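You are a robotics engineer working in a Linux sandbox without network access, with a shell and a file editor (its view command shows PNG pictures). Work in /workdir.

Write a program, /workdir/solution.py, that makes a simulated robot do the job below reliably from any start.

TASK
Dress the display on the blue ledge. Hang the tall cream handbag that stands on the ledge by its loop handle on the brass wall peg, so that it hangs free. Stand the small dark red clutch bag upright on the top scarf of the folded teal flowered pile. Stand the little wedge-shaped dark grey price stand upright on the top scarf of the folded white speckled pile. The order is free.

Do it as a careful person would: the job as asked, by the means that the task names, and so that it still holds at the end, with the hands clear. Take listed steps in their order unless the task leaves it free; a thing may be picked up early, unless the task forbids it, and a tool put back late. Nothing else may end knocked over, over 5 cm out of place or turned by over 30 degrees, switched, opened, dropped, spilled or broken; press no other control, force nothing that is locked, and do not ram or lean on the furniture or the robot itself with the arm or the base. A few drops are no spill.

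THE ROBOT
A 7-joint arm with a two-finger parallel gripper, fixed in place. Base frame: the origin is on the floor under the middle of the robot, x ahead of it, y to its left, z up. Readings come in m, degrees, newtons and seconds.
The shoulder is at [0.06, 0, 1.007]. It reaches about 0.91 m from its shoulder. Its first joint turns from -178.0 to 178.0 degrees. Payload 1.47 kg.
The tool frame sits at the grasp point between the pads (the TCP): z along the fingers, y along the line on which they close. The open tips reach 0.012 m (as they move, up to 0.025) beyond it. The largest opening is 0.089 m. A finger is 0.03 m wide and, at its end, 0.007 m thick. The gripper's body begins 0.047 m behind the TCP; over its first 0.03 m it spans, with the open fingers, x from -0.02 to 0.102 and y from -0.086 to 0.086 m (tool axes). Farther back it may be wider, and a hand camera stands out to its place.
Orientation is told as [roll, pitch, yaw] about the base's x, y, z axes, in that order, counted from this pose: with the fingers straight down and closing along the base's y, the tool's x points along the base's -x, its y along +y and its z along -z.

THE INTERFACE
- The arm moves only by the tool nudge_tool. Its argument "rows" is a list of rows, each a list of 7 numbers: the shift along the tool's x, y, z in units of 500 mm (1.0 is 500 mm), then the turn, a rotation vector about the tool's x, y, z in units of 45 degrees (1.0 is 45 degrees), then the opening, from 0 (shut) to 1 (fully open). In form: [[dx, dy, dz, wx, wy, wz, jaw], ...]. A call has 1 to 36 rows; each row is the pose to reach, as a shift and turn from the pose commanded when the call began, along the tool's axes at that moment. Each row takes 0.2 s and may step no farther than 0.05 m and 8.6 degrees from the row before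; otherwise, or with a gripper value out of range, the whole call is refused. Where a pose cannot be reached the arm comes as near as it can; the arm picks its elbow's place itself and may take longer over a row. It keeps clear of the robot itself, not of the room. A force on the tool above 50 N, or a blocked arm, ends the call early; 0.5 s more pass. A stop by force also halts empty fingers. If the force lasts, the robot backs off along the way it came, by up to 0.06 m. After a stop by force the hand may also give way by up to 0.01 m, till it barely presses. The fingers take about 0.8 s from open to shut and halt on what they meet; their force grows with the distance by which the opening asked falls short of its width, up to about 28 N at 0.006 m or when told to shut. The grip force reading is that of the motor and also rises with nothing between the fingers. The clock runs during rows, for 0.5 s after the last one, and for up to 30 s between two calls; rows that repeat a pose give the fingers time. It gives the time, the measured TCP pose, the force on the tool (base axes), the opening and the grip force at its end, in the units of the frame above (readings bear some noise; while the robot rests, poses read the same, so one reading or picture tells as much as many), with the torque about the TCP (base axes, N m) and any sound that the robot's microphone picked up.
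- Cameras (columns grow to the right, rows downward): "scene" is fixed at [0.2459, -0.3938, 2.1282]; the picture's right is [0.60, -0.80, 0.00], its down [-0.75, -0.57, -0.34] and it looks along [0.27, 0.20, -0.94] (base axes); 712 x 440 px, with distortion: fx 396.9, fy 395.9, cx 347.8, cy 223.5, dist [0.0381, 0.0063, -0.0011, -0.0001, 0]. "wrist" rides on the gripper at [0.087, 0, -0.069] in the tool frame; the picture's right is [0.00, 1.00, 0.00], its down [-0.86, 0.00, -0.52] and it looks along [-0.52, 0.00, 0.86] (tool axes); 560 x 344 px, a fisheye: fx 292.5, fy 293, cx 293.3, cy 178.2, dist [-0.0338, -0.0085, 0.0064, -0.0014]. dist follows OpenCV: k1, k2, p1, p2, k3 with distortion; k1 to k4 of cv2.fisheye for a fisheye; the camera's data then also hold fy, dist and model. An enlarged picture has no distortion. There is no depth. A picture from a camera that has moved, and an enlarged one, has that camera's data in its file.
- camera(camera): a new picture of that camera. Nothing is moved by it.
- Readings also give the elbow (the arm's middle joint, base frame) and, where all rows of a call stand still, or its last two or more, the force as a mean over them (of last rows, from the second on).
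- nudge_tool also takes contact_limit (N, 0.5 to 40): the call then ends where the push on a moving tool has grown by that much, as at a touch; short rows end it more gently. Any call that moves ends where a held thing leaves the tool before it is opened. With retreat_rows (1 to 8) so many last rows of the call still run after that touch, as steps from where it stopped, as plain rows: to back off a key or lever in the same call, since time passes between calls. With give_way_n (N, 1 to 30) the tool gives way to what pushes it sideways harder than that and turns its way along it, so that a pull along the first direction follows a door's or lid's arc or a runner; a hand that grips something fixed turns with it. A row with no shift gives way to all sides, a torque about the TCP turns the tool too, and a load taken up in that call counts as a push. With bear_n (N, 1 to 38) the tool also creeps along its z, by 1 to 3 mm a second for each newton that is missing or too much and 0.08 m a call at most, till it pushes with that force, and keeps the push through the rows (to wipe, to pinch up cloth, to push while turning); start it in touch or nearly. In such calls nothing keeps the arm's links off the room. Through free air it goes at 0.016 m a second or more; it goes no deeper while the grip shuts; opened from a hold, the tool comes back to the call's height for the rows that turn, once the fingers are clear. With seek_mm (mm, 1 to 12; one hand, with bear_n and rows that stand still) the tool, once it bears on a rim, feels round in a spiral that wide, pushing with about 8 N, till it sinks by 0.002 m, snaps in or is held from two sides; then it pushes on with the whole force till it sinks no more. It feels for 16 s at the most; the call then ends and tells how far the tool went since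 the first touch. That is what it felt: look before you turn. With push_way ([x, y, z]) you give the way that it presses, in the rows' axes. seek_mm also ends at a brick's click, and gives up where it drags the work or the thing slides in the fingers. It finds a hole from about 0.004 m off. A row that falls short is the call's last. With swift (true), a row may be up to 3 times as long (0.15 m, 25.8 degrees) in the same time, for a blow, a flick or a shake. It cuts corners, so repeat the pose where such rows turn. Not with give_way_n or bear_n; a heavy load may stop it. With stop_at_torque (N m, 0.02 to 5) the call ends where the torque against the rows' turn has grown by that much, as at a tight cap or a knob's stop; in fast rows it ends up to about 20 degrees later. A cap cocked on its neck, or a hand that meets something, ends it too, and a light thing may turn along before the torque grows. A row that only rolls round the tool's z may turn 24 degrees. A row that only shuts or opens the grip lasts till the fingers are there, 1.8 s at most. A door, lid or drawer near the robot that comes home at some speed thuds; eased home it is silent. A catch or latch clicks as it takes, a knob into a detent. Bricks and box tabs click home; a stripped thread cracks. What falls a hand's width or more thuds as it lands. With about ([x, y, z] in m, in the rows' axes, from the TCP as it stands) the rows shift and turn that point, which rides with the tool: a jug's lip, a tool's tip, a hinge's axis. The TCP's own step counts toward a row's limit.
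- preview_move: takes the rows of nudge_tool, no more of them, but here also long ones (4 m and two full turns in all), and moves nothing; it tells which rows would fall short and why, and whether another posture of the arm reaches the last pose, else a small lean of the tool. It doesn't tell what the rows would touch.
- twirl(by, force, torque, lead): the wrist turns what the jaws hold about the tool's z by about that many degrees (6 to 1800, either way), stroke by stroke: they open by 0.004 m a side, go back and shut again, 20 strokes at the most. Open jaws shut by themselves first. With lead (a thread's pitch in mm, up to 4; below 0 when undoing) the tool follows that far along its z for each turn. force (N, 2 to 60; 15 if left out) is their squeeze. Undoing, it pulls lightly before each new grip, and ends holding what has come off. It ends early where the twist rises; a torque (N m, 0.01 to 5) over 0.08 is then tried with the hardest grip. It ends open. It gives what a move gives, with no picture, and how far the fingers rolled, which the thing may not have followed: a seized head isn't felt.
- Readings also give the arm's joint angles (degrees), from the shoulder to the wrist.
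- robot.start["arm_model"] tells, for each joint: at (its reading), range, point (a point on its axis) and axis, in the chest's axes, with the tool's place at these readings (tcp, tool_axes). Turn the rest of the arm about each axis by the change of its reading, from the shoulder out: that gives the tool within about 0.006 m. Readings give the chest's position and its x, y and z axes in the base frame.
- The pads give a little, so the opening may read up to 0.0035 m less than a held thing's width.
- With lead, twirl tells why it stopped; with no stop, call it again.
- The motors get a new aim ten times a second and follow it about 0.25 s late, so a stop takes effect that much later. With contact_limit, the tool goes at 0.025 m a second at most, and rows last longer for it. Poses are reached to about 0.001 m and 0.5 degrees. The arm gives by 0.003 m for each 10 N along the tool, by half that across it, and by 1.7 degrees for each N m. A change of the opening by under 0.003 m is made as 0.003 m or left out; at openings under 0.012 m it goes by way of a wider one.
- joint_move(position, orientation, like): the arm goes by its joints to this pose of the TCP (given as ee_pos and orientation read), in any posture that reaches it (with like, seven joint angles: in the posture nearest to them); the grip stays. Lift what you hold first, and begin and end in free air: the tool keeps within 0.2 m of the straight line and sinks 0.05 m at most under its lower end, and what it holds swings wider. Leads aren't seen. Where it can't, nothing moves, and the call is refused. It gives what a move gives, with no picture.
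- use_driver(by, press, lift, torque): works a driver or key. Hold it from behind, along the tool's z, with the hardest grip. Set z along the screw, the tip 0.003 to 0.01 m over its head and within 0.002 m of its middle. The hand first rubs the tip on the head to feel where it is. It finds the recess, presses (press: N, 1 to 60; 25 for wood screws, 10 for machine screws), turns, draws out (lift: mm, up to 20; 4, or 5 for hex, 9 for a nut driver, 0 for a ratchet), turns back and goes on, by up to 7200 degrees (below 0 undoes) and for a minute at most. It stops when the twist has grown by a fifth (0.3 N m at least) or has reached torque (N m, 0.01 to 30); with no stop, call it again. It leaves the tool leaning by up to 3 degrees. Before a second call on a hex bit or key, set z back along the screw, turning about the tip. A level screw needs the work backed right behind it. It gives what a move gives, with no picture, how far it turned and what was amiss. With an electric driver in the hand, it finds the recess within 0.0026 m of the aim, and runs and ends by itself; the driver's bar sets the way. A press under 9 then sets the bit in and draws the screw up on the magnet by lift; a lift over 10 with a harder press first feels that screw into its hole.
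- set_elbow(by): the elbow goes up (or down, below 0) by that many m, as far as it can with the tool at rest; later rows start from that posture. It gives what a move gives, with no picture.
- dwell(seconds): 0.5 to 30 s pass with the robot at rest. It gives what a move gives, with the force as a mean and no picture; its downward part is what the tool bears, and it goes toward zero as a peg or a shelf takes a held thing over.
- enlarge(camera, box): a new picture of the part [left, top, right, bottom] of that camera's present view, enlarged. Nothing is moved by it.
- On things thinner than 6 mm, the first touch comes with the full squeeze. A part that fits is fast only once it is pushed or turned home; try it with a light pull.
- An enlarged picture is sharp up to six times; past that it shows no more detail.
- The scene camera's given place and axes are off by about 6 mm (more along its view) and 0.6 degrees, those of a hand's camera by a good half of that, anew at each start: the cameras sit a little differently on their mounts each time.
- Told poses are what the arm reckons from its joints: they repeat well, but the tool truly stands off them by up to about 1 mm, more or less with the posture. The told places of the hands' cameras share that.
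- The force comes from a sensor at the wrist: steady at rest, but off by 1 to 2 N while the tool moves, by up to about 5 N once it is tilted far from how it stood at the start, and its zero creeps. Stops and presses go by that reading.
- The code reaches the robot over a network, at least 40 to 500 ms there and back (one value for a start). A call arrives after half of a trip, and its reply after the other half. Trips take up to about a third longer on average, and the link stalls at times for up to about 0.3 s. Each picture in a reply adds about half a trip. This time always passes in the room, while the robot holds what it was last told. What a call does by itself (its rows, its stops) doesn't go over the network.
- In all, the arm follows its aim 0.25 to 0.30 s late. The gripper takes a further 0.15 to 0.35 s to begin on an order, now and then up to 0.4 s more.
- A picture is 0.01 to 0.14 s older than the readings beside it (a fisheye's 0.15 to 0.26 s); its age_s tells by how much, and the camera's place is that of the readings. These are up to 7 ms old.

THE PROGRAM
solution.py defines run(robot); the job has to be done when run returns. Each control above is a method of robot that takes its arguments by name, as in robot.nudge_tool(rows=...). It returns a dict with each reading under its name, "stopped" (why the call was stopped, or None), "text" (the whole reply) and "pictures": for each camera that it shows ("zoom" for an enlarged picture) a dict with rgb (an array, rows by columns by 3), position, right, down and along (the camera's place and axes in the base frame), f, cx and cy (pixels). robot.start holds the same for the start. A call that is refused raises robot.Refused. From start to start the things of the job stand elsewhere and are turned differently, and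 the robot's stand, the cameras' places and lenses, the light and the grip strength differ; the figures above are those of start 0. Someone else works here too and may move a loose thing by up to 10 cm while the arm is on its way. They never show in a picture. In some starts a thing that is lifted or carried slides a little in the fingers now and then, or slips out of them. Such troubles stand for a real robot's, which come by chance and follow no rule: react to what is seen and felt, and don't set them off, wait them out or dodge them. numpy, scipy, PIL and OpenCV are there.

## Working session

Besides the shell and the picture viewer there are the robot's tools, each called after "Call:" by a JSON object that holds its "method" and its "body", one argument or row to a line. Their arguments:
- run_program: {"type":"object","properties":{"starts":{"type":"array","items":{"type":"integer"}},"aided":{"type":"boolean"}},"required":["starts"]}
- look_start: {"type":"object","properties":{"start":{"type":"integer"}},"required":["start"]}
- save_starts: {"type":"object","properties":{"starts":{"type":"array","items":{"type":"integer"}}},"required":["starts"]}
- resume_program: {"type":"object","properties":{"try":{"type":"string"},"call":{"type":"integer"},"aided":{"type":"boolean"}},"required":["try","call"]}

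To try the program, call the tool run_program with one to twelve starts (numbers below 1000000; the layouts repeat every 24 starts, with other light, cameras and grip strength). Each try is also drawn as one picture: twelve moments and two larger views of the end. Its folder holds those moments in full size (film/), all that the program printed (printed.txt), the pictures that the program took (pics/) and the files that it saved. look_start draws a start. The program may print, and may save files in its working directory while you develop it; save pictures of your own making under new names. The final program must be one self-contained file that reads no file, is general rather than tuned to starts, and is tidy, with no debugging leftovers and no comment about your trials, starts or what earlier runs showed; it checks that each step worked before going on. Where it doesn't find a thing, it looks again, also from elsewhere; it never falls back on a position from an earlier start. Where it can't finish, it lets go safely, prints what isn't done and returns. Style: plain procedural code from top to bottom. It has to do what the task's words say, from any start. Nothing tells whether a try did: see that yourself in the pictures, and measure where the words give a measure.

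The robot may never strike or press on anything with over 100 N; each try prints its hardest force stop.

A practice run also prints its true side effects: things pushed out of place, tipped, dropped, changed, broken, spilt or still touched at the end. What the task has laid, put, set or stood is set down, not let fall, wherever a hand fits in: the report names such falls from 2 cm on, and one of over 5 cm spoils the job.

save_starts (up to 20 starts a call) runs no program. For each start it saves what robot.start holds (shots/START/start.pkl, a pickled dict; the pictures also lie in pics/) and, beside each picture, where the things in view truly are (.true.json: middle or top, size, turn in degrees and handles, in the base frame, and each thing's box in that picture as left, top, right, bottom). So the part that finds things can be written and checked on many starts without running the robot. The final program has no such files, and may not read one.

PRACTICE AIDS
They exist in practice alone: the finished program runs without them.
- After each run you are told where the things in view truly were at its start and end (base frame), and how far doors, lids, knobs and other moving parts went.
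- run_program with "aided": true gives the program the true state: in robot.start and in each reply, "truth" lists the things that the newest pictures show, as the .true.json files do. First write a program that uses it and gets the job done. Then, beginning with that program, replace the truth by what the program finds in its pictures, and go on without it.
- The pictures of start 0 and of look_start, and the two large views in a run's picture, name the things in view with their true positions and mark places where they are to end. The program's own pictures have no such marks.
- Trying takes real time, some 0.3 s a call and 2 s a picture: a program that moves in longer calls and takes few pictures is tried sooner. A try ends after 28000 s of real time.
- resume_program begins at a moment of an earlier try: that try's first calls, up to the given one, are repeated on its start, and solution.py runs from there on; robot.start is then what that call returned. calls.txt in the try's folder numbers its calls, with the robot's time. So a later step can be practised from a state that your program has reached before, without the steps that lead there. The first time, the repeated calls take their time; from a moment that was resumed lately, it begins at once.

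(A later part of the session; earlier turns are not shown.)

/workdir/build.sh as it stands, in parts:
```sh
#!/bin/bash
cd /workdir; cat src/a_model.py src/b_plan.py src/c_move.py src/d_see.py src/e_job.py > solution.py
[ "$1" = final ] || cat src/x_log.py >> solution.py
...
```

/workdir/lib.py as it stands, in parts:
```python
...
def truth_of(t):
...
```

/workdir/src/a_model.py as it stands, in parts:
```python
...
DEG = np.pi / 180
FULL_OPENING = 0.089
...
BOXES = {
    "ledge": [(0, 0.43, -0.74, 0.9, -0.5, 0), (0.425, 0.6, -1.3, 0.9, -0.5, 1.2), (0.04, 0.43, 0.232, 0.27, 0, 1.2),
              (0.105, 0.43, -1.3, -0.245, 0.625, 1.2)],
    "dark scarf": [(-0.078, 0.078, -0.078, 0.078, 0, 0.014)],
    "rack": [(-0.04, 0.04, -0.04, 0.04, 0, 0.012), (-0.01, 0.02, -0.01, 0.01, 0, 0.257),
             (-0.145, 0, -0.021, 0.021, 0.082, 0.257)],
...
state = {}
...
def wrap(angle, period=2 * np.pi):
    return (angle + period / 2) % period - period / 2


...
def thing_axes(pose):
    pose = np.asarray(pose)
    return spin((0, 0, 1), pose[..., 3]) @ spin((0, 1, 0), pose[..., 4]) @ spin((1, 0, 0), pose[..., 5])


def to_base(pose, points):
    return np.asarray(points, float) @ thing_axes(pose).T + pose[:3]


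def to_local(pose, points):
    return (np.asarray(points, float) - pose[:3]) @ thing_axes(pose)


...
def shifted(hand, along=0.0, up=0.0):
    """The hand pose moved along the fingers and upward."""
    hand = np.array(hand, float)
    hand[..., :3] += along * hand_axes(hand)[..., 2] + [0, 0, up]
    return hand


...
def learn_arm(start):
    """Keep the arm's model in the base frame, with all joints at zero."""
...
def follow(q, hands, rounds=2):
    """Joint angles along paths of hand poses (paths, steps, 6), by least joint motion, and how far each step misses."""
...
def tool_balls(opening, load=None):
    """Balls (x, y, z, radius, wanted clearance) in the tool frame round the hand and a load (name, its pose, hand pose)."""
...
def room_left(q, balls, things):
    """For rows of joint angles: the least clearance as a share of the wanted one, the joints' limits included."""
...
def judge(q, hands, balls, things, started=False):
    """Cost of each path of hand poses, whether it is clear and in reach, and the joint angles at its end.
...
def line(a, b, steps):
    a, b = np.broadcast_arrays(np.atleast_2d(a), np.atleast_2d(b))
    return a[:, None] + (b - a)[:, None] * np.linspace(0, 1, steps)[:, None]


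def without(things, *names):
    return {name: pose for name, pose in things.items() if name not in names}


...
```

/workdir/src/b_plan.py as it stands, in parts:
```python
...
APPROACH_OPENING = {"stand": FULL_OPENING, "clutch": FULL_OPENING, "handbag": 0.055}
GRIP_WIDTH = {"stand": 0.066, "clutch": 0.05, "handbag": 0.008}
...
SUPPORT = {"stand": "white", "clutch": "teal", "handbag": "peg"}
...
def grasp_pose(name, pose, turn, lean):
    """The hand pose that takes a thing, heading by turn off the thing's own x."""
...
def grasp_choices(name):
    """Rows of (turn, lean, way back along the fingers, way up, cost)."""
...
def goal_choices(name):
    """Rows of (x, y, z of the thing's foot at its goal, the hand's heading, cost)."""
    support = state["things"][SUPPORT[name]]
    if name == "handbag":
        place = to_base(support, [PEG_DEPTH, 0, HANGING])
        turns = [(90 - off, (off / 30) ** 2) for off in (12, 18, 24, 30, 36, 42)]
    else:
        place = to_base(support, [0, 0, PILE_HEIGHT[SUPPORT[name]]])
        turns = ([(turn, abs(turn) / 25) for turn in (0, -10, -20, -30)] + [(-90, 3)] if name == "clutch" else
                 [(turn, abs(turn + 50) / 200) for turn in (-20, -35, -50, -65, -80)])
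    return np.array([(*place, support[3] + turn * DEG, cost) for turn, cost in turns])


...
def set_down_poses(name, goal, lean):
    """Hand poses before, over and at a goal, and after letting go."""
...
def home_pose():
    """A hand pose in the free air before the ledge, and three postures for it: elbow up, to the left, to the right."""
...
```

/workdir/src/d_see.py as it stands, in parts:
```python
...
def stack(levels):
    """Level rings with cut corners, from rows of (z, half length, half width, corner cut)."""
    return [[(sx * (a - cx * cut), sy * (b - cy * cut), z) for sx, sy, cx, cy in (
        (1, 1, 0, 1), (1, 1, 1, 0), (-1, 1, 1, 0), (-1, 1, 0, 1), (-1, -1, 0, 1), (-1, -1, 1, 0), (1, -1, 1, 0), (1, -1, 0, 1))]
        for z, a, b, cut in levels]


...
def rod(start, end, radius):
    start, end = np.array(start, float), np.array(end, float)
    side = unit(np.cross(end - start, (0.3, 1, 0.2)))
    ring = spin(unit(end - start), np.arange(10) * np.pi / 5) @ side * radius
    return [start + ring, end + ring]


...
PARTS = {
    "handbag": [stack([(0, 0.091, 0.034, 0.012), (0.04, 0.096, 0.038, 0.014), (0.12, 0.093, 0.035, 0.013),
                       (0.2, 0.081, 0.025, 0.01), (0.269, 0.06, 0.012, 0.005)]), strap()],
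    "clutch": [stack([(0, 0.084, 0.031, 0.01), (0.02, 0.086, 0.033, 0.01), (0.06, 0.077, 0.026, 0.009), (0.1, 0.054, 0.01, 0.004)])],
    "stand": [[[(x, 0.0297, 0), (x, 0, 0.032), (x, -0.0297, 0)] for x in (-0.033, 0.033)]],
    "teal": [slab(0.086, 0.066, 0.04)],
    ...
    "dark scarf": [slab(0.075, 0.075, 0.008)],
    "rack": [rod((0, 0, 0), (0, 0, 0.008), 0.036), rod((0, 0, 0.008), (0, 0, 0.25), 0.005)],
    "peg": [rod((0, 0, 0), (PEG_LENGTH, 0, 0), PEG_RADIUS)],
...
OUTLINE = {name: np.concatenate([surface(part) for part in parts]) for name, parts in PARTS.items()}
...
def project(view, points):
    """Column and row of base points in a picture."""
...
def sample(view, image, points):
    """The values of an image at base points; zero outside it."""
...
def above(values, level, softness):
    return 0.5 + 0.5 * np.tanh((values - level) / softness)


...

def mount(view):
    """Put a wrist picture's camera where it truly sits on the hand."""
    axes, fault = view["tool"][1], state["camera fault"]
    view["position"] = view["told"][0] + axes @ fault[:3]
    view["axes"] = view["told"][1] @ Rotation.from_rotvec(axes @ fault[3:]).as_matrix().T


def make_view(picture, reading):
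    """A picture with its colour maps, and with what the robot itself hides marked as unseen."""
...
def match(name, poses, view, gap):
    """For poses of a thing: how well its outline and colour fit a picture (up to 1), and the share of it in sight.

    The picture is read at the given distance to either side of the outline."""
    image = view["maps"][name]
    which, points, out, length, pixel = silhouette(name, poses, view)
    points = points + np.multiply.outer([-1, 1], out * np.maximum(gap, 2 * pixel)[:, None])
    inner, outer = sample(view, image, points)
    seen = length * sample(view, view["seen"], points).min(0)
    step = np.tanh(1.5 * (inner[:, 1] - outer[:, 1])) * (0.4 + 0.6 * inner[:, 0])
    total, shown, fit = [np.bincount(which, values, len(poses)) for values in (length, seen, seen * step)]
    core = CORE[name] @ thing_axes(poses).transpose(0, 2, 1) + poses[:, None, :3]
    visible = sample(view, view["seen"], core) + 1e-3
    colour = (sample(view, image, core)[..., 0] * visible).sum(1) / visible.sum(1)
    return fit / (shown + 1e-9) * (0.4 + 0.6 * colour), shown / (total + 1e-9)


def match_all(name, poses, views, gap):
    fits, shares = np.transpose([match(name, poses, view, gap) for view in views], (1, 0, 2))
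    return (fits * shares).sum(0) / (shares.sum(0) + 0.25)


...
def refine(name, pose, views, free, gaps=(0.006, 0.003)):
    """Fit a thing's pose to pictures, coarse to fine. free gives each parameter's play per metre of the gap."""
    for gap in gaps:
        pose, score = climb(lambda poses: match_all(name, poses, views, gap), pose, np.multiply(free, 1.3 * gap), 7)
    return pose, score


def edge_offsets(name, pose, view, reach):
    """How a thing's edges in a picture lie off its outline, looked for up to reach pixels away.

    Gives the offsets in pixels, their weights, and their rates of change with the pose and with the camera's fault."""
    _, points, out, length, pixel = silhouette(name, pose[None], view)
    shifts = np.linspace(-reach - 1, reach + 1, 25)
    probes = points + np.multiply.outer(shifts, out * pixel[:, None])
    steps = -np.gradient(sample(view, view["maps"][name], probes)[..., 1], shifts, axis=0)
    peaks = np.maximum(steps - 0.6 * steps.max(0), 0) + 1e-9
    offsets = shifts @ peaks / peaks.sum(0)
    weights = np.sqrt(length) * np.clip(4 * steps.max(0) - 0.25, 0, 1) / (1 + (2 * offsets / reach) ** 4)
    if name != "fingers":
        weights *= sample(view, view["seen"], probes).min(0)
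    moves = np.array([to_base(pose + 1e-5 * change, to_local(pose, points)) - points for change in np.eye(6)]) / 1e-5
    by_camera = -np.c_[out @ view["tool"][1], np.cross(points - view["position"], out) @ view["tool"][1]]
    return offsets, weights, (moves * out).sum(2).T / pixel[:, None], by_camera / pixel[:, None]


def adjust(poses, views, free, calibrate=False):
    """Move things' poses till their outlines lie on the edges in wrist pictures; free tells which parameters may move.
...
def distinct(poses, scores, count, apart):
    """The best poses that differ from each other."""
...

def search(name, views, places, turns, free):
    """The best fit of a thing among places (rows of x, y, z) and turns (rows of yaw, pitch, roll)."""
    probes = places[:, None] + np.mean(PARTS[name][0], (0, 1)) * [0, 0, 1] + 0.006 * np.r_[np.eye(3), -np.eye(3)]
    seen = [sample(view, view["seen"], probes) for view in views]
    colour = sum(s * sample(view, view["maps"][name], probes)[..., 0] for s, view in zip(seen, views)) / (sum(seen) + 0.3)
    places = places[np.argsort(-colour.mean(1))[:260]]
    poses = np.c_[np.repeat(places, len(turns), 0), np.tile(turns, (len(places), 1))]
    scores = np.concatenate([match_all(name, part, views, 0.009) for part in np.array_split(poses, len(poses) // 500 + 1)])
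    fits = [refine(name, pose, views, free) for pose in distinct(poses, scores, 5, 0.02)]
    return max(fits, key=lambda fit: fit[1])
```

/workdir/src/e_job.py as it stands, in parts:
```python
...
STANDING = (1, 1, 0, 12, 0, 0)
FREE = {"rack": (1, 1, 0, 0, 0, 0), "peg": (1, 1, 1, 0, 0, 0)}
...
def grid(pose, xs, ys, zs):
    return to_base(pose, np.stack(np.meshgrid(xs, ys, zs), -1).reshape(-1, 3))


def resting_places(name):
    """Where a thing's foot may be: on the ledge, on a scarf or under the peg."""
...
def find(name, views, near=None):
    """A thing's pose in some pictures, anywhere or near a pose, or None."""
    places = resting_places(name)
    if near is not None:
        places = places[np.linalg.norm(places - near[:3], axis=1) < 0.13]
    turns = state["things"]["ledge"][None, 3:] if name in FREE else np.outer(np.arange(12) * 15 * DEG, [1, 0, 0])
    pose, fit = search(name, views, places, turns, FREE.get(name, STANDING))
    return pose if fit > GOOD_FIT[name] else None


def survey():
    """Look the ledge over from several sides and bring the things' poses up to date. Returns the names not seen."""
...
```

Call:
{"method": "run_program", "body": {
  "starts": [48,3],
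  "aided": true
}}

```text
start 48: the program ran to its end; ended at 232 s after 96 calls; force stops 0; side effects: none; picture: runs/011_start48/film.png
truly, at the start (base frame, m): handbag middle [0.5, 0.183, 1.048], turned -91.0 degrees; brass scarf peg top [0.76, 0.05, 1.28], turned 0.0 degrees; price stand middle [0.706, -0.168, 0.886], turned 66.0 degrees; folded scarf middle [0.53, -0.605, 0.885], turned -2.0 degrees; clutch bag middle [0.603, -0.046, 0.92], turned -10.0 degrees; folded scarf middle [0.511, -0.46, 0.905], turned 4.0 degrees
truly, at the end (base frame, m): handbag middle [0.5, 0.183, 1.048], turned -91.0 degrees; brass scarf peg top [0.76, 0.05, 1.28], turned 0.0 degrees; price stand middle [0.633, -0.169, 0.886], turned 67.0 degrees; folded scarf middle [0.53, -0.605, 0.885], turned -2.0 degrees; clutch bag middle [0.603, -0.046, 0.92], turned -10.0 degrees; folded scarf middle [0.511, -0.46, 0.905], turned 4.0 degrees; silk scarf middle [0.598, -0.389, 1.039], its own corners [[0.545, -0.408, 0.956], [0.645, -0.406, 0.954], [0.651, -0.37, 0.958], [0.551, -0.372, 0.957]], 14% lying open
Not done: stand, clutch, handbag

start 3: the program ran to its end; ended at 688 s after 253 calls; force stops 0; side effects: none; picture: runs/011_start3/film.png
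truly, at the start (base frame, m): handbag middle [0.495, 0.131, 1.048], turned 60.0 degrees; brass scarf peg top [0.76, 0.05, 1.28], turned 0.0 degrees; price stand middle [0.773, -0.208, 0.886], turned -112.0 degrees; folded scarf middle [0.53, -0.605, 0.885], turned -2.0 degrees; clutch bag middle [0.603, -0.096, 0.92], turned -8.0 degrees; folded scarf middle [0.511, -0.46, 0.905], turned 4.0 degrees
truly, at the end (base frame, m): handbag middle [0.495, 0.131, 1.048], turned 60.0 degrees; brass scarf peg top [0.76, 0.05, 1.28], turned 0.0 degrees; price stand middle [0.532, -0.61, 0.906], turned -142.0 degrees; folded scarf middle [0.53, -0.605, 0.885], turned -2.0 degrees; clutch bag middle [0.603, -0.096, 0.92], turned -8.0 degrees; folded scarf middle [0.511, -0.46, 0.905], turned 4.0 degrees; silk scarf middle [0.598, -0.389, 1.039], its own corners [[0.545, -0.408, 0.956], [0.645, -0.406, 0.954], [0.651, -0.37, 0.958], [0.551, -0.372, 0.957]], 14% lying open
Not done: stand, clutch, handbag
```

```bash
cd /workdir; cut -c1-170 runs/011_start48/log.txt | head -48; echo; grep -v "search" runs/011_start3/log.txt | cut -c1-170 | sed -n 1,42p
```

```text
   5.9       TRUE handbag [0.069, 0.152, 0.178] -91 0
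   5.9       TRUE stand [0.275, -0.199, 0.016] 66 0
   5.9       TRUE clutch [0.172, -0.077, 0.05] -10 0
  29.1 search stand (0.284 -0.214 0.000|67 0 0) 0.57 
  29.1 search clutch (0.180 -0.094 0.000|171 0 0) 0.50 
  29.1 search handbag (0.077 0.135 0.000|90 0 0) 0.47 
  29.1 survey unseen [] stand(0.286 -0.220 0.000|67 0 0) clutch(0.182 -0.098 0.000|171 0 0) handbag(0.080 0.130 0.000|90 0 0) [6s]
  38.3 plan stand posture 0 turn -90 lean 22 up 0.02 heading -53 cost 0.1 
  45.9     nudge (0.262 -0.211 0.104|-23 22 0) F [0.4, -0.5, -0.5] op 0.0887 
  45.9 search stand (0.285 -0.219 0.000|67 0 0) 0.66 
  47.1     nudge (0.261 -0.210 0.104|-23 22 0) F [0.8, -0.3, -0.4] op 0.0887 
  50.9     nudge (0.282 -0.219 0.028|-24 22 0) F [0.9, -0.3, -0.3] op 0.0887 
  53.0     nudge (0.282 -0.219 0.028|-24 22 -0) F [0.7, -0.3, -0.6] op 0.0661 
  53.0 pick_up stand True (0.285 -0.220 0.000|66 0 0) op 0.0661 
  54.2     nudge (0.282 -0.218 0.050|-24 22 0) F [0.6, -0.4, -1.4] op 0.0661 
  54.2       TRUE stand [0.286, -0.218, 0.038] 66 0
  57.7     nudge (0.201 -0.244 0.097|-14 22 0) F [0.4, -0.2, -0.2] op 0.0284 stopped in row 13: the held thing left the tool; the command
  57.7       TRUE stand [0.234, -0.237, 0.016] 72 0
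  58.7     nudge (0.201 -0.244 0.097|-14 22 0) F [0.1, -0.1, -0.2] op 0.0 
  58.7 carry False op 0.0 
  59.8     nudge (0.201 -0.244 0.098|-14 22 0) F [0.2, -0.1, -0.2] op 0.0 
  62.2     nudge (0.187 -0.241 0.195|-14 22 0) F [-0.2, -0.3, -0.5] op 0.0 
  62.2 move_to_goal end 
  83.0 search stand (0.235 -0.238 0.000|73 0 0) 0.65 
  83.0 search clutch (0.182 -0.099 0.000|171 0 0) 0.67 
  83.0 search handbag (0.079 0.130 0.000|89 0 0) 0.60 
  83.0 survey unseen [] stand(0.234 -0.238 0.000|72 0 0) clutch(0.182 -0.099 0.000|171 0 0) handbag(0.080 0.131 0.000|90 0 0) [5s]
  92.5 plan stand posture 0 turn -90 lean 22 up 0.07 heading -53 cost 0.4 
  98.5     nudge (0.228 -0.236 0.108|-18 22 0) F [0.4, -0.6, -0.2] op 0.0887 
  98.5 search stand (0.233 -0.236 0.000|72 0 0) 0.58 
  99.6     nudge (0.227 -0.235 0.107|-18 22 0) F [0.6, -0.5, -0.1] op 0.0887 
 103.4     nudge (0.231 -0.236 0.028|-18 22 0) F [0.4, -0.1, 0.0] op 0.0887 
 105.6     nudge (0.231 -0.236 0.029|-18 22 0) F [0.6, -0.5, -0.8] op 0.0661 
 105.6 pick_up stand True (0.234 -0.237 0.000|72 0 0) op 0.0661 
 106.8     nudge (0.231 -0.236 0.050|-18 22 0) F [0.5, -0.1, -1.4] op 0.0661 
 106.8       TRUE stand [0.235, -0.236, 0.037] 72 0
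 109.9     nudge (0.185 -0.218 0.079|-24 22 0) F [0.4, -0.1, -0.4] op 0.0 stopped in row 10: the held thing left the tool; the command
 109.9       TRUE stand [0.213, -0.22, 0.016] 67 0
 110.9     nudge (0.186 -0.218 0.079|-24 22 0) F [0.6, -0.3, -0.5] op 0.0 
 110.9 carry False op 0.0 
 112.0     nudge (0.186 -0.218 0.079|-24 22 0) F [0.6, -0.2, -0.3] op 0.0 
 114.4     nudge (0.172 -0.212 0.176|-24 22 0) F [0.4, -0.1, -0.1] op 0.0 
 114.4 move_to_goal end 
 135.9 search stand (0.213 -0.222 0.000|70 0 0) 0.55 
 135.9 search clutch (0.182 -0.099 0.000|171 0 0) 0.66 
 135.9 search handbag (0.079 0.131 0.000|89 0 0) 0.59 
 135.9 survey unseen [] stand(0.213 -0.222 0.000|68 0 0) clutch(0.182 -0.099 0.000|171 0 0) handbag(0.080 0.130 0.000|89 0 0) [6s]
 146.0 plan stand None 

   5.0       TRUE handbag [0.074, 0.098, 0.178] 59 0
   5.0       TRUE stand [0.348, -0.244, 0.016] -113 0
   5.0       TRUE clutch [0.179, -0.13, 0.05] -9 0
  29.8 survey unseen [] stand(0.354 -0.263 0.000|68 0 0) clutch(0.184 -0.150 0.000|172 0 0) handbag(0.076 0.076 0.000|60 0 0) [6s]
  39.8 plan stand posture 0 turn -90 lean 38 up 0.02 heading -53 cost 0.5 
  48.5     nudge (0.315 -0.249 0.098|-22 38 0) F [0.1, -0.4, 0.0] op 0.0888 
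  50.2     nudge (0.312 -0.245 0.096|-22 38 0) F [0.2, -0.5, 0.0] op 0.0888 
  54.1     nudge (0.348 -0.259 0.029|-22 38 0) F [0.0, -0.5, -0.1] op 0.0888 
  56.5     nudge (0.348 -0.259 0.029|-22 38 0) F [0.4, -0.4, 0.2] op 0.066 
  56.5 pick_up stand True (0.353 -0.261 0.000|68 0 0) op 0.066 
  58.0     nudge (0.348 -0.259 0.050|-22 38 0) F [-0.1, -0.4, -0.8] op 0.066 
  58.0       TRUE stand [0.354, -0.262, 0.037] -111 0
  64.4     nudge (0.054 -0.361 0.136|-41 38 -0) F [0.3, 0.1, -1.2] op 0.066 
  64.4       TRUE stand [0.058, -0.366, 0.123] -131 0
  70.5     nudge (0.105 -0.657 0.072|-53 38 0) F [-0.2, -0.5, -0.8] op 0.066 
  70.5       TRUE stand [0.109, -0.662, 0.055] -142 0
  70.5 carry True op 0.066 
  72.7     nudge (0.106 -0.657 0.053|-53 38 0) F [0.0, -0.5, 0.0] op 0.066 stopped in row 4: the force on the tool changed by as much a
  72.7       TRUE stand [0.109, -0.663, 0.036] -142 0
  72.7 lower True 
  74.6     nudge (0.106 -0.657 0.053|-53 38 0) F [-0.1, -0.2, -0.3] op 0.0888 
  77.2     nudge (0.090 -0.638 0.145|-53 38 0) F [0.1, -0.5, -0.1] op 0.0888 
  77.2 move_to_goal end 
 105.1 survey unseen [] stand(0.134 -0.242 0.004|-5 0 0) clutch(0.183 -0.150 0.000|-8 0 0) handbag(0.076 0.077 0.000|60 0 0) [4s]
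 113.7 plan stand posture 0 turn -90 lean 22 up 0.07 heading -53 cost 1.3 
 120.5     nudge (0.135 -0.235 0.112|-95 22 0) F [-0.3, -0.3, 0.2] op 0.0888 
 120.5 pick_up stand False (0.073 -0.274 0.004|81 0 0) op 0.0888 
 120.5 move_to_goal end 
 147.0 survey unseen [] stand(0.134 -0.243 0.004|0 0 0) clutch(0.184 -0.150 0.000|-8 0 0) handbag(0.076 0.077 0.000|60 0 0) [6s]
 156.6 plan stand posture 0 turn -90 lean 22 up 0.07 heading -53 cost 1.3 
 165.0     nudge (0.134 -0.236 0.112|-90 22 0) F [-0.1, -0.1, 0.0] op 0.0888 
 165.0 pick_up stand False (0.072 -0.278 0.004|81 0 0) op 0.0888 
 165.0 move_to_goal end 
 189.7 survey unseen [] stand(0.133 -0.242 0.004|-2 0 0) clutch(0.183 -0.150 0.000|172 0 0) handbag(0.076 0.077 0.000|60 0 0) [6s]
 200.9 plan stand posture 0 turn -90 lean 22 up 0.07 heading -53 cost 1.3 
 209.0     nudge (0.132 -0.236 0.111|-92 22 -0) F [0.1, -0.4, 0.1] op 0.0888 
 209.0 pick_up stand False (0.072 -0.276 0.004|81 0 0) op 0.0888 
 209.0 move_to_goal end 
 234.8 survey unseen [] stand(0.134 -0.242 0.004|-2 0 0) clutch(0.183 -0.150 0.000|-8 0 0) handbag(0.076 0.077 0.000|60 0 0) [6s]
 246.0 plan stand posture 0 turn -90 lean 22 up 0.07 heading -53 cost 1.3 
 253.6     nudge (0.133 -0.234 0.111|-91 22 -0) F [0.4, -0.3, -0.3] op 0.0888 
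 253.6 pick_up stand False (0.072 -0.275 0.004|81 0 0) op 0.0888 
```

```bash
cd /workdir && cut -c1-170 runs/011_start48/log.txt | sed -n '49,56p'; grep "search stand" runs/011_start3/log.txt | head -7; cat > tlog.py <<'E'
import sys,time,pickle,glob
import lib
exec(''.join(open('src/'+f).read() for f in ('a_model.py','b_plan.py','c_move.py','d_see.py','e_job.py')))
np.set_printoptions(precision=3,suppress=True,linewidth=170)
def load(run):
    D=pickle.load(open(f'runs/{run}/views.pkl','rb')); state.clear(); learn_arm(D['start']); state['now']=D['start']
    state['dice']=np.random.default_rng(0); state['camera fault']=D['fault']; state['things']=dict(D['things'])
    return D
def view(r): return make_view(r['pictures']['wrist'],r)
def truth(r):
    t=r['truth']; t=t['things'] if isinstance(t,dict) else t; o={}
    for a in t:
        k={"handbag": "handbag", "clutch bag": "clutch", "price stand": "stand"}.get(a["name"])
        if k: o[k]=np.array([*a['centre'][:2],a['foot_top_z'][0],a['yaw']*DEG,0,0])
    return o
def draw(im,view,name,pose,col=(0,255,0),k=1):
    mid,vec,a,b=OUTLINE[name].transpose(1,0,2); eye=to_local(pose,view['position'])
    m=(((eye-mid)*a).sum(1)>0)!=(((eye-mid)*b).sum(1)>0)
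    for p,q in zip(mid[m]-vec[m]/2,mid[m]+vec[m]/2):
        u=(np.transpose(project(view,to_base(pose,[p,q])))+0.5)*k-0.5
        if np.abs(u).max()<5000: cv2.line(im,tuple(np.int32(u[0]*16)),tuple(np.int32(u[1]*16)),col,1,cv2.LINE_AA,4)
def P(p):
    L = state["things"]["ledge"]
    return "None" if p is None else "(%.3f %.3f %.3f|%.0f %.0f %.0f)" % (*to_local(L, p[:3]), wrap(p[3] - L[3]) / DEG, p[4] / DEG, p[5] / DEG)
def gray(a): return cv2.cvtColor(np.uint8(255*np.clip(a,0,1)),cv2.COLOR_GRAY2BGR)
def crop(im,v,p,h,k=1):
    u,w=[int(a*k)+h for a in project(v,np.array(p))]; im=cv2.copyMakeBorder(im,h,h,h,h,0); u=np.clip(u,h,im.shape[1]-h); w=np.clip(w,h,im.shape[0]-h)
    return im[w-h:w+h,u-h:u+h]
def why(q,hands,balls,things):
    track,miss=follow(q,hands[None]); Q=track[0]; out=[]
    for n,p in things.items():
        full=BOXES[n]
        for bi,b in enumerate(full):
            BOXES[n]=[b]; lim=state['arm']['limits']; state['arm']['limits']=np.array([[-99,99]]*7)
            r=room_left(Q,balls,{n:p})
            if r.min()<0.5:
                k=r.argmin(); ra=room_left(Q[k:k+1],balls[:0],{n:p})[0]
                j=np.argmin([room_left(Q[k:k+1],balls[j:j+1],{n:p})[0] for j in range(len(balls))])
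                out.append('%s%d %.2f@%d %s'%(n,bi,r.min(),k,'arm' if ra<=r.min()+1e-6 else 'ball%d'%j))
            state['arm']['limits']=lim
        BOXES[n]=full
    return out,'miss %.4f'%miss.max(),np.round(Q[-1]/DEG).astype(int).tolist()
E
cat > t1.py <<'E'
from tlog import *
D=load('011_start3'); R=D['views'][6:11]; V=[view(r) for r in R]; T=truth(R[0]); p=T['stand']; bad=D['views'][11]['things']['stand']
for v in V: print(match('stand',np.array([p,bad]),v,0.003))
rows=[]
for q in (p,bad):
  row=[]
  for v in V[:2]:
    im=cv2.resize(v['rgb'][:,:,::-1],None,fx=2,fy=2,interpolation=cv2.INTER_CUBIC); draw(im,v,'stand',q,k=2)
    row.append(crop(im,v,q[:3],100,2))
    for a in (v['maps']['stand'][...,0],v['maps']['stand'][...,1]/4+0.3): row.append(crop(cv2.resize(gray(a),None,fx=2,fy=2),v,q[:3],100,2))
  rows.append(np.hstack(row))
cv2.imwrite('v/a.png',np.vstack(rows))
E
python3 t1.py
```

```text
 146.0 plan clutch None 
 146.0 route NONE (0.080 0.124 0.372|89 95 0) (0.233 -0.004 0.448|72 95 0) 
 146.0 route NONE (0.080 0.124 0.374|89 85 0) (0.233 -0.004 0.449|66 85 0) 
 146.0 route NONE (0.080 0.124 0.372|89 95 0) (0.233 -0.004 0.448|66 95 0) 
 146.0 plan handbag None 
 166.6 search stand (0.213 -0.222 0.000|69 0 0) 0.56 
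 166.6 search clutch (0.182 -0.099 0.000|171 0 0) 0.65 
 166.6 search handbag (0.079 0.130 0.000|89 0 0) 0.58 
  29.8 search stand (0.353 -0.258 0.000|68 0 0) 0.48 
  48.5 search stand (0.353 -0.261 0.000|70 0 0) 0.70 
 105.1 search stand (0.133 -0.241 0.004|-1 0 0) 0.44 
 120.5 search stand (0.073 -0.274 0.004|80 0 0) 0.42 
 147.0 search stand (0.132 -0.241 0.004|-0 0 0) 0.43 
 165.0 search stand (0.071 -0.277 0.004|85 0 0) 0.42 
 189.7 search stand (0.132 -0.241 0.004|-2 0 0) 0.42 
(array([0.291, 0.868]), array([1.   , 0.235]))
(array([0.221, 0.395]), array([1., 1.]))
(array([0.   , 0.429]), array([0.   , 0.395]))
(array([0.107, 0.583]), array([1.   , 0.173]))
(array([0.274, 0.409]), array([1.   , 0.999]))
```

View /workdir/v/a.png

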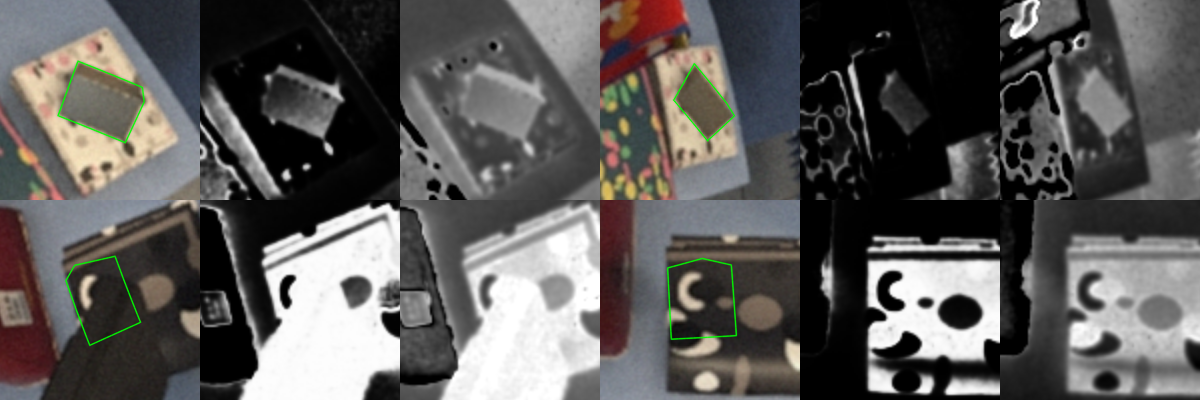

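```bash
cd /workdir && cat > t1.py <<'E'
from tlog import *
def feats(rgb):
    log = np.log(cv2.GaussianBlur(np.float32(rgb), (0, 0), 0.7) + 10)
    colour = np.dstack([log[..., 0] - log[..., 2], log[..., 1] - (log[..., 0] + log[..., 2]) / 2, log.mean(2)])
    blue = colour[::3, ::3].reshape(-1, 3); blue = blue[blue[:, 2] > 3.6]; blue = blue[blue[:, 0] < np.median(blue[:, 0])]
    c=colour - np.float32([*np.median(blue[:, :2], 0), np.percentile(blue[:, 2], 80)])
    s=cv2.GaussianBlur(c,(0,0),1.2); g=np.sqrt((cv2.Sobel(s,-1,1,0)**2+cv2.Sobel(s,-1,0,1)**2).sum(2))/8
    return np.dstack([c,g])
S={'ledge':[],'white':[],'dark':[],'blue':[]}
sets=[pickle.load(open(f,'rb')) for f in glob.glob('runs/*/survey.pkl')]+[[pickle.load(open(f,'rb'))['start']]+pickle.load(open(f,'rb'))['views'][:12] for f in glob.glob('runs/*/views.pkl')]
for R in sets:
    state.clear(); learn_arm(R[0]); state['camera fault']=np.zeros(6); state['now']=R[0]
    L=np.r_[lib.truth_of(R[0]['truth']['things'] if isinstance(R[0]['truth'],dict) else R[0]['truth'])['ledge'],0,0]
    for r in R:
        T=truth(r); v=view(r); F=feats(v['rgb'])
        if 'stand' in T:
            pts=to_base(T['stand'],grid(np.zeros(6),[-.018,0,.018],[-.012,.012],[0.016]))
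            if sample(v,v['seen'],pts).min()>0.9: S['white' if T['stand'][2]>0.88 else 'ledge']+=list(sample(v,F,pts))
        for k,pts in (('dark',grid(L,np.arange(0.06,0.17,0.01),np.arange(-0.33,-0.23,0.01),[0.004])),('blue',grid(L,np.arange(0.3,0.4,0.02),np.arange(-0.1,0.0,0.02),[0]))):
            m=sample(v,v['seen'],pts)>0.9; S[k]+=list(sample(v,F,pts)[m])
for k,a in S.items(): print(k,len(a)); print(np.percentile(a,[3,15,50,85,97],axis=0).T)
E
python3 t1.py
```

```text
ledge 534
[[ 0.136  0.183  0.273  0.495  0.633]
 [ 0.009  0.025  0.047  0.066  0.081]
 [-0.893 -0.716 -0.427 -0.145  0.137]
 [ 0.005  0.008  0.02   0.091  0.124]]
white 24
[[ 0.284  0.336  0.513  0.567  0.613]
 [ 0.024  0.047  0.062  0.083  0.089]
 [-0.213 -0.116  0.082  0.544  0.686]
 [ 0.007  0.008  0.036  0.085  0.166]]
dark 7460
[[ 0.234  0.283  0.359  0.448  0.509]
 [-0.027 -0.009  0.014  0.034  0.052]
 [-1.253 -0.948 -0.578  0.016  0.539]
 [ 0.008  0.018  0.076  0.173  0.279]]
blue 3221
[[ 0.027  0.051  0.083  0.116  0.165]
 [-0.004  0.004  0.01   0.017  0.032]
 [-0.142 -0.018  0.124  0.259  0.299]
 [ 0.002  0.003  0.006  0.018  0.037]]
```

```bash
cd /workdir && cat >> tlog.py <<'E'
def diag(name,n=4):
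    h,Q=home_pose(); things=state['things']; pose=things[name]; ch=grasp_choices(name); others=without(things,name)
    G=np.array([grasp_pose(name,pose,*c[:2]) for c in ch]); B=np.array([shifted(g,-c[2],c[3]) for g,c in zip(G,ch)])
    q=follow(Q[0],line(h,B,16))[0][:,-1]; balls=tool_balls(APPROACH_OPENING[name])
    cost,clear,qe=judge(q,line(B,G,5),balls,others)
    for i in np.argsort(cost)[:n]:
        print(' pick',np.round(ch[i,:2]/DEG),ch[i,3],'%.2f'%cost[i],*why(q[i],line(B[i],G[i],5)[0],balls,others))
    i=np.argmin(cost)
    for goal in goal_choices(name):
        p=set_down_poses(name,goal,G[i,4]); qg=follow(qe[i],line(G[i],p[0],16))[0][0,-1]
        print(' goal',*why(qg,np.concatenate([line(p[k],p[k+1],4)[0] for k in range(3)]),tool_balls(min(GRIP_WIDTH[name]+0.03,FULL_OPENING)),others))
E
cat > t1.py <<'E'
from tlog import *
D=load('011_start48'); print({n:P(p) for n,p in state['things'].items()})
diag('clutch'); diag('stand')
E
python3 t1.py
```

```text
{'robot': '(-0.421 -0.052 -0.870|0 0 0)', 'ledge': '(0.000 0.000 0.000|0 0 0)', 'peg': '(0.265 0.001 0.408|0 0 0)', 'rack': '(0.258 -0.437 0.000|0 0 0)', 'teal': '(0.095 -0.510 0.000|-177 0 0)', 'white': '(0.110 -0.662 0.000|-3 0 0)', 'dark scarf': '(0.115 -0.283 0.000|-9 0 0)', 'stand': '(0.213 -0.222 0.000|68 0 0)', 'clutch': '(0.182 -0.099 0.000|171 0 0)', 'handbag': '(0.080 0.132 0.000|90 0 0)'}
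 pick [192.  14.] 0.09 0.03 [] miss 0.0007 [-15, 7, 10, 116, 1, 42, -9]
 pick [192.   7.] 0.09 0.03 [] miss 0.0007 [-15, 11, 10, 110, -1, 52, -7]
 pick [180.   7.] 0.09 0.03 [] miss 0.0007 [-18, 11, 14, 110, -4, 52, 7]
 pick [192.  21.] 0.09 0.03 [] miss 0.0007 [-14, 4, 9, 123, 4, 32, -12]
 goal ['rack2 -0.81@10 ball1'] miss 0.0657 [-39, 57, -15, 17, 3, 116, 130]
 goal ['rack2 -1.02@8 ball12'] miss 0.0746 [-40, 52, -10, 26, 0, 113, -219]
 goal ['rack2 -1.72@7 ball12'] miss 0.0807 [-41, 52, -5, 26, -2, 114, -208]
 goal ['rack2 -2.41@8 ball12'] miss 0.0840 [-43, 52, -1, 28, -4, 113, -197]
 goal ['rack2 0.39@8 ball6'] miss 0.0596 [-53, 44, 10, 42, 2, 105, -137]
 pick [-73.  22.] 0.02 7.20 ['dark scarf0 -0.09@4 ball7', 'clutch1 0.40@4 ball18'] miss 0.0005 [-18, 16, 0, 117, 10, 26, -20]
 pick [-73.  30.] 0.02 7.20 ['dark scarf0 -0.09@4 ball7', 'clutch1 0.45@4 ball18'] miss 0.0007 [-15, 14, -1, 124, 23, 14, -32]
 pick [-73.  22.] 0.07 7.21 ['dark scarf0 -0.09@4 ball7', 'clutch1 0.40@4 ball18'] miss 0.0005 [-18, 16, 1, 117, 10, 26, -20]
 pick [-73.  30.] 0.07 7.21 ['dark scarf0 -0.09@4 ball7', 'clutch1 0.45@4 ball18'] miss 0.0008 [-17, 14, 1, 124, 22, 14, -31]
 goal [] miss 0.0015 [-54, 51, -8, 41, 19, 71, -38]
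 goal [] miss 0.0012 [-48, 45, -12, 51, 17, 64, -23]
 goal [] miss 0.0011 [-43, 44, -18, 54, 14, 61, -5]
 goal [] miss 0.0011 [-39, 47, -22, 51, 12, 63, 12]
 goal ['rack2 0.29@6 arm'] miss 0.0014 [-38, 53, -26, 40, 10, 71, 30]
```

```bash
cd /workdir && python3 - <<'E'
s=open('src/d_see.py').read()
s=s.replace('''    "rack": [rod((0, 0, 0), (0, 0, 0.008), 0.036), rod((0, 0, 0.008), (0, 0, 0.25), 0.005)],''',
'''    "rack": [np.add(stack([(0.087, 0.053, 0.019, 0.001), (0.23, 0.052, 0.017, 0.001), (0.258, 0.051, 0.006, 0.001)]), (-0.087, 0, 0)),
             rod((0, 0, 0), (0, 0, 0.008), 0.036)],''')
a=s.index('    log = np.log(cv2.G'); b=s.index('def mount(view)')
s=s[:a]+'''    log = np.log(cv2.GaussianBlur(np.float32(rgb), (0, 0), 0.7) + 10)
    colour = np.dstack([log[..., 0] - log[..., 2], log[..., 1] - (log[..., 0] + log[..., 2]) / 2, log.mean(2)])
    blue = colour[::3, ::3].reshape(-1, 3)
    blue = blue[blue[:, 2] > 3.6]
    blue = blue[blue[:, 0] < np.median(blue[:, 0])]
    warm, green, light = np.moveaxis(colour - np.float32([*np.median(blue[:, :2], 0), np.percentile(blue[:, 2], 80)]), 2, 0)
    slopes = np.gradient(cv2.GaussianBlur(colour, (0, 0), 1.2), axis=(0, 1))
    smooth = above(0.07, np.linalg.norm(np.dstack(slopes), axis=2), 0.035)
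    plain = above(0.13, np.abs(green - 0.04), 0.04)
    other = np.maximum(above(warm, 0.3, 0.1), above(np.abs(green), 0.11, 0.04))
    cream = above(warm, 0.33, 0.1) * above(0.9, warm, 0.1) * plain * above(light, -1.0, 0.2)
    red = above(0.3 * warm - green, 0.22, 0.1) * above(-0.05, green, 0.05) * above(0, light, 0.2)
    brass = above(warm, 0.45, 0.15) * above(green, 0.04, 0.05)
    fiery = above(warm, 0.8, 0.2)
    grey = above(warm, 0.11, 0.05) * above(0.75, warm, 0.1) * plain
    white = above(warm, 0.22, 0.08) * plain * above(light, 0.05, 0.15)
    dark = grey * above(-0.15, light, 0.2)
    teal = np.minimum(cv2.GaussianBlur(above(green, 0.12, 0.04), (0, 0), 6) * 4, 1)
    flowered = cv2.morphologyEx(above(np.abs(green - 0.02), 0.11, 0.04), cv2.MORPH_CLOSE, np.ones((9, 9), np.uint8))
    maps = {"handbag": (cream, cream), "clutch": (red, red), "peg": (brass, brass), "rack": (fiery, fiery),
            "stand": (grey * smooth * above(light, -1.05, 0.15) * above(0.5, light, 0.2), 3 * warm, 4 * green, 2 * light),
            "teal": (teal, flowered), "white": (white, white), "dark scarf": (dark, np.maximum(dark, other)),
            "fingers": (plain, -1.5 * light), "ledge": (1 - other, 3 * light - 3 * warm)}
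    return {name: np.dstack(layers).astype(np.float32) for name, layers in maps.items()}


def contrast(inner, outer):
    """The step between two readings of a colour map. With several layers, a difference of any kind counts."""
    steps = inner[..., 1:] - outer[..., 1:]
    return steps[..., 0] if steps.shape[-1] == 1 else np.linalg.norm(steps, axis=-1)


'''+s[b:]
s=s.replace("step = np.tanh(1.5 * (inner[:, 1] - outer[:, 1])) * (0.4 + 0.6 * inner[:, 0])","step = np.tanh(1.5 * contrast(inner, outer))")
s=s.replace("return fit / (shown + 1e-9) * (0.4 + 0.6 * colour), shown / (total + 1e-9)","return fit / (shown + 1e-9) * (0.15 + 0.85 * colour), shown / (total + 1e-9)")
s=s.replace('''    shifts = np.linspace(-reach - 1, reach + 1, 25)
    probes = points + np.multiply.outer(shifts, out * pixel[:, None])
    steps = -np.gradient(sample(view, view["maps"][name], probes)[..., 1], shifts, axis=0)
''','''    shifts = np.arange(-reach - 1, reach + 1.1, 0.5)
    probes = points + np.multiply.outer(shifts, out * pixel[:, None])
    values = sample(view, view["maps"][name], probes)
    shifts, steps = shifts[1:-1], contrast(values[:-2], values[2:])
''')
a=s.index('def search(')
s=s[:a]+'''def stances(name, tips):
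    """Poses of a thing resting over the origin, turned every way, for rows of (pitch, roll)."""
    corners, poses = np.concatenate(PARTS[name][0]), []
    for pitch, roll in tips:
        for yaw in np.arange(0, 360 if pitch or roll else 180, 15):
            pose = DEG * np.array([0, 0, 0, yaw, pitch, roll])
            points = to_base(pose, corners)
            poses.append(pose - [*points[:, :2].mean(0), points[:, 2].min(), 0, 0, 0])
    return np.array(poses)


def search(name, views, places, turns, free):
    """The best fit of a thing, and how good it is, among poses over the origin (turns) shifted to some places."""
    middle = to_base(turns[0], np.mean(PARTS[name][0], (0, 1)))
    probes = places[:, None] + middle + 0.007 * np.r_[np.eye(3), -np.eye(3)]
    seen = [sample(view, view["seen"], probes) for view in views]
    colour = sum(s * sample(view, view["maps"][name], probes)[..., 0] for s, view in zip(seen, views)) / (sum(seen) + 0.3)
    places = places[np.argsort(-colour.mean(1))[:700 if name == "stand" else 220]]
    poses = (np.c_[places, np.zeros((len(places), 3))][:, None] + turns).reshape(-1, 6)
    scores = np.concatenate([match_all(name, part, views, 0.007) for part in np.array_split(poses, len(poses) // 500 + 1)])
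    return max([refine(name, pose, views, free) for pose in distinct(poses, scores, 6, 0.02)], key=lambda fit: fit[1])
'''
open('src/d_see.py','w').write(s)
s=open('src/e_job.py').read()
s=s.replace('''    turns = state["things"]["ledge"][None, 3:] if name in FREE else np.outer(np.arange(12) * 15 * DEG, [1, 0, 0])
''','''    turns = state["things"]["ledge"][None] * [0, 0, 0, 1, 0, 0] if name in FREE else stances(name, [(0, 0)])
''')
open('src/e_job.py','w').write(s)
s=open('src/b_plan.py').read()
s=s.replace('''    support = state["things"][SUPPORT[name]]
''','''    support, facing = state["things"][SUPPORT[name]].copy(), state["things"]["ledge"][3]
    support[3] = facing + wrap(support[3] - facing, np.pi)
''')
open('src/b_plan.py','w').write(s)
E
cat > tvis.py <<'E'
from tlog import *
np.set_printoptions(precision=1,suppress=True,linewidth=170)
def setup(s):
    if isinstance(s,tuple):
        D=pickle.load(open(f'runs/{s[0]}/views.pkl','rb')); R=[D['start']]+D['views'][s[1]:s[1]+5]
    else: R=pickle.load(open(glob.glob(f'runs/0*_start{s}/survey.pkl')[-1],'rb'))
    d=R[0]; t=[]
    for r in R: t+=r['truth']['things'] if isinstance(r['truth'],dict) else r['truth']
    T={k:np.r_[v,0,0] for k,v in lib.truth_of(t).items()}; state.clear(); learn_arm(d); state['now']=d
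    state['dice']=np.random.default_rng(0); state['camera fault']=np.zeros(6)
    L=T['ledge']; T['peg']=np.r_[to_base(L,[0.258,0,0.408]),L[3:]]; T['rack']=np.r_[to_base(L,[0.26,-0.439,0]),L[3:]]
    T['dark scarf']=np.r_[to_base(L,[0.111,-0.28,0]),L[3:]-[9*DEG,0,0]]
    return (R[1:] if isinstance(s,tuple) else R),T
def err(p,t,L,per=np.pi): return np.r_[(p[:3]-t[:3])@thing_axes(L)*1000,wrap(p[3]-t[3],per)/DEG]
def fmt(e): return '%3.0f%3.0f'%tuple(e[:2])
if __name__=='__main__':
  for s in map(eval,sys.argv[1:]):
    R,T=setup(s); t0=time.time(); V=[view(r) for r in R]; L=T['ledge']; th=state['things']={'ledge':L}; out=[]; S={}; B={}
    for n in ('peg','rack','teal','white','dark scarf','stand','clutch','handbag'):
        turns=L[None]*[0,0,0,1,0,0] if n in FREE else stances(n,[(0,0)]); pl=resting_places(n)
        th[n],S[n]=search(n,V,pl,turns,FREE.get(n,STANDING))
        B[n]=search(n,V,pl[np.linalg.norm(pl-T[n][:3],axis=1)>(0.06 if n in('stand','peg') else 0.15)],turns,FREE.get(n,STANDING))[1]
    A=adjust({n:th[n] for n in('handbag','clutch','stand','teal','white','peg','rack')},V,{n:FREE.get(n,STANDING) for n in S},True)
    print(str(s)[:3],'|'.join('%s%s %2.0f/%2.0f'%(n[:2],fmt(err(A.get(n,th[n]),T[n],L)),100*S[n],100*B[n]) for n in S),'%.0fs'%(time.time()-t0),flush=True)
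E
export OMP_NUM_THREADS=1; (python3 tvis.py 0 2 25 27 28 29 30 "('011_start3',6)" > v/p1.txt 2>&1 &  python3 tvis.py 31 32 33 34 35 36 37 "('011_start48',12)" > v/p2.txt 2>&1; wait); cat v/p1.txt v/p2.txt
```

```text
0 pe  2  4 36/29|ra -1  2 26/ 6|te  8  7 26/12|wh  3 -0 61/ 9|da  1  4 36/ 8|st  0  3 58/42|cl -0  2 54/18|ha  0  1 56/ 6 17s
2 pe -4  1 51/36|ra -4  1 28/ 4|te  4  3 31/12|wh -0 -2 52/ 7|da -2  8 40/11|st -0  0 69/44|cl -0  0 59/17|ha  0 -0 56/ 7 17s
25 pe -0  2 49/38|ra  3 -5 21/ 7|te  5  1 37/ 7|wh  2 -4 55/12|da  0 -1 52/ 6|st  3  0 67/52|cl  2  1 59/15|ha  3  3 42/ 8 17s
27 pe -6  3 52/39|ra  0 -4 27/ 5|te  4  1 33/12|wh  1 -4 51/11|da -5  2 49/ 8|st  1  2 69/49|cl -2  1 53/17|ha -7 -2 36/ 7 17s
28 pe -4  2 46/39|ra  0 -1 25/ 8|te  4  1 29/ 7|wh  0 -6 46/ 9|da -5  4 40/ 7|st  1 -0 60/44|cl  0 -0 42/17|ha -2  0 44/ 8 17s
29 pe -1  3 46/36|ra  4  3 25/ 4|te  7  7 29/12|wh  2 -1 51/14|da  6  3 35/ 5|st -0  2 63/44|cl -0  0 51/17|ha -1 -2 55/ 8 17s
30 pe -1  0 54/34|ra  1 -2 23/ 4|te  3  0 25/ 9|wh -1 -6 48/ 7|da -5  1 41/13|st -1 -2 70/48|cl -1 -2 50/17|ha -1 -2 50/ 6 18s
('0 pe  2  2 46/37|ra -2 -1 27/ 6|te  5  1 37/11|wh -0 -4 48/13|da -1  6 44/10|st  1  0 61/46|cl  1 -1 52/15|ha  0 -1 39/10 14s
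31 pe  1  1 37/30|ra -3  1 23/ 4|te  5  4 32/ 5|wh -0 -2 53/12|da  3  5 34/ 4|st -2  1 60/42|cl -1 -0 54/16|ha  1  0 54/ 7 17s
32 pe -2  2 48/37|ra  2  0 26/ 4|te  5  3 35/11|wh  1 -2 54/ 9|da  3  2 44/11|st  0  0 69/46|cl  0 -0 63/14|ha  1  1 61/13 17s
33 pe  1  2 41/32|ra  3 -3 29/ 5|te  6 -0 38/13|wh  3 -6 60/19|da  4  1 42/ 8|st  2 -0 68/46|cl  1  0 63/16|ha  4  3 53/ 8 17s
34 pe  0  1 54/35|ra  3 -0 25/ 6|te  5  1 37/ 6|wh  1 -5 52/14|da  7  1 41/ 4|st  1 -1 53/44|cl  1 -1 61/13|ha  2  1 44/ 9 17s
35 pe -1  1 47/36|ra  1  0 26/ 4|te  4  2 27/ 9|wh -1  1 50/ 8|da -2 -3 39/ 5|st -1 -0 75/45|cl -1 -0 61/16|ha -1 -1 49/ 9 17s
36 pe -0  2 45/36|ra -0  2 28/ 3|te  6  3 35/ 9|wh  1 -3 57/15|da  2  2 40/ 7|st  0  1 61/44|cl -0 -0 61/13|ha -0 -1 55/ 9 17s
37 pe -2  1 53/37|ra  0 -0 27/ 5|te  2  2 39/12|wh -1 -1 57/16|da -2 -0 52/12|st -1  0 81/50|cl -1  1 55/15|ha -0  0 45/ 9 18s
('0 pe  4  2 41/33|ra  1 -2 27/ 7|te  5  1 37/ 6|wh  1 -6 58/11|da -3  5 39/11|st  1 -1 69/47|cl  1 -0 59/14|ha  2 -0 60/10 14s
```

```bash
cd /workdir && cat > t1.py <<'E'
from tvis import *
for s in (0,25,31,34,37):
    R,T=setup(s); V=[view(r) for r in R]; L=T['ledge']; th=state['things']=dict(T)
    for n in ('peg','stand'):
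        turns=L[None]*[0,0,0,1,0,0] if n in FREE else stances(n,[(0,0)]); pl=resting_places(n)
        p,sc=search(n,V,pl[np.linalg.norm(pl-T[n][:3],axis=1)>0.06],turns,FREE.get(n,STANDING))
        t,_=refine(n,T[n],V,FREE.get(n,STANDING))
        print(s,n,P(p),' '.join('%2.0f/%2.0f@%.1f,%.1f'%(*100*match(n,np.array([t,p]),v,0.003)[0],*match(n,np.array([t,p]),v,0.003)[1]) for v in V))
E
python3 t1.py
```

```text
0 peg (0.313 0.051 0.394|0 0 0)  0/ 0@0.0,0.0  0/ 0@0.0,0.0  3/-4@0.1,0.1 66/77@1.0,1.0 20/ 0@1.0,1.0  0/ 0@0.0,0.0
0 stand (0.133 -0.292 0.004|92 0 0) 39/30@1.0,1.0 52/28@1.0,0.7 80/59@1.0,1.0 72/63@0.9,0.1 67/ 0@0.7,0.0 59/53@1.0,1.0
25 peg (0.292 0.040 0.401|0 0 0)  0/ 0@0.0,0.0  0/ 0@0.0,0.0 13/78@0.2,0.3 80/75@1.0,1.0 40/ 0@1.0,1.0  0/ 0@0.0,0.0
25 stand (0.132 -0.304 0.004|87 0 0) 63/51@1.0,1.0 58/54@1.0,0.7 80/62@1.0,1.0 68/12@0.7,0.1 65/ 0@0.3,0.0 84/59@1.0,1.0
31 peg (0.298 0.040 0.398|0 0 0)  0/ 0@0.0,0.0  0/ 0@0.0,0.0  3/ 0@0.1,0.0 63/74@1.0,1.0 22/-0@1.0,1.0  0/ 0@0.0,0.0
31 stand (0.127 -0.268 0.004|20 0 0) 32/31@1.0,1.0 65/50@1.0,0.6 77/50@1.0,1.0 67/56@1.0,0.3 77/ 0@1.0,0.0 55/46@1.0,1.0
34 peg (0.300 0.041 0.401|0 0 0)  0/ 0@0.0,0.0  0/ 0@0.0,0.0 27/-6@0.2,0.2 77/79@1.0,1.0 50/-0@1.0,1.0  0/ 0@0.0,0.0
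34 stand (0.138 -0.304 0.004|89 0 0) 19/35@1.0,1.0 51/35@1.0,0.8 73/62@1.0,1.0 71/ 0@0.4,0.0 54/ 0@0.5,0.0 74/54@1.0,1.0
37 peg (0.317 0.052 0.390|0 0 0)  0/ 0@0.0,0.0  0/ 0@0.0,0.0 11/ 0@0.2,0.1 84/86@1.0,1.0 42/ 0@1.0,1.0  0/ 0@0.0,0.0
37 stand (0.129 -0.303 0.004|89 0 0) 81/50@1.0,1.0 81/40@1.0,0.7 93/64@1.0,1.0 90/ 9@1.0,0.1 79/ 0@0.8,0.0 83/58@1.0,1.0
```

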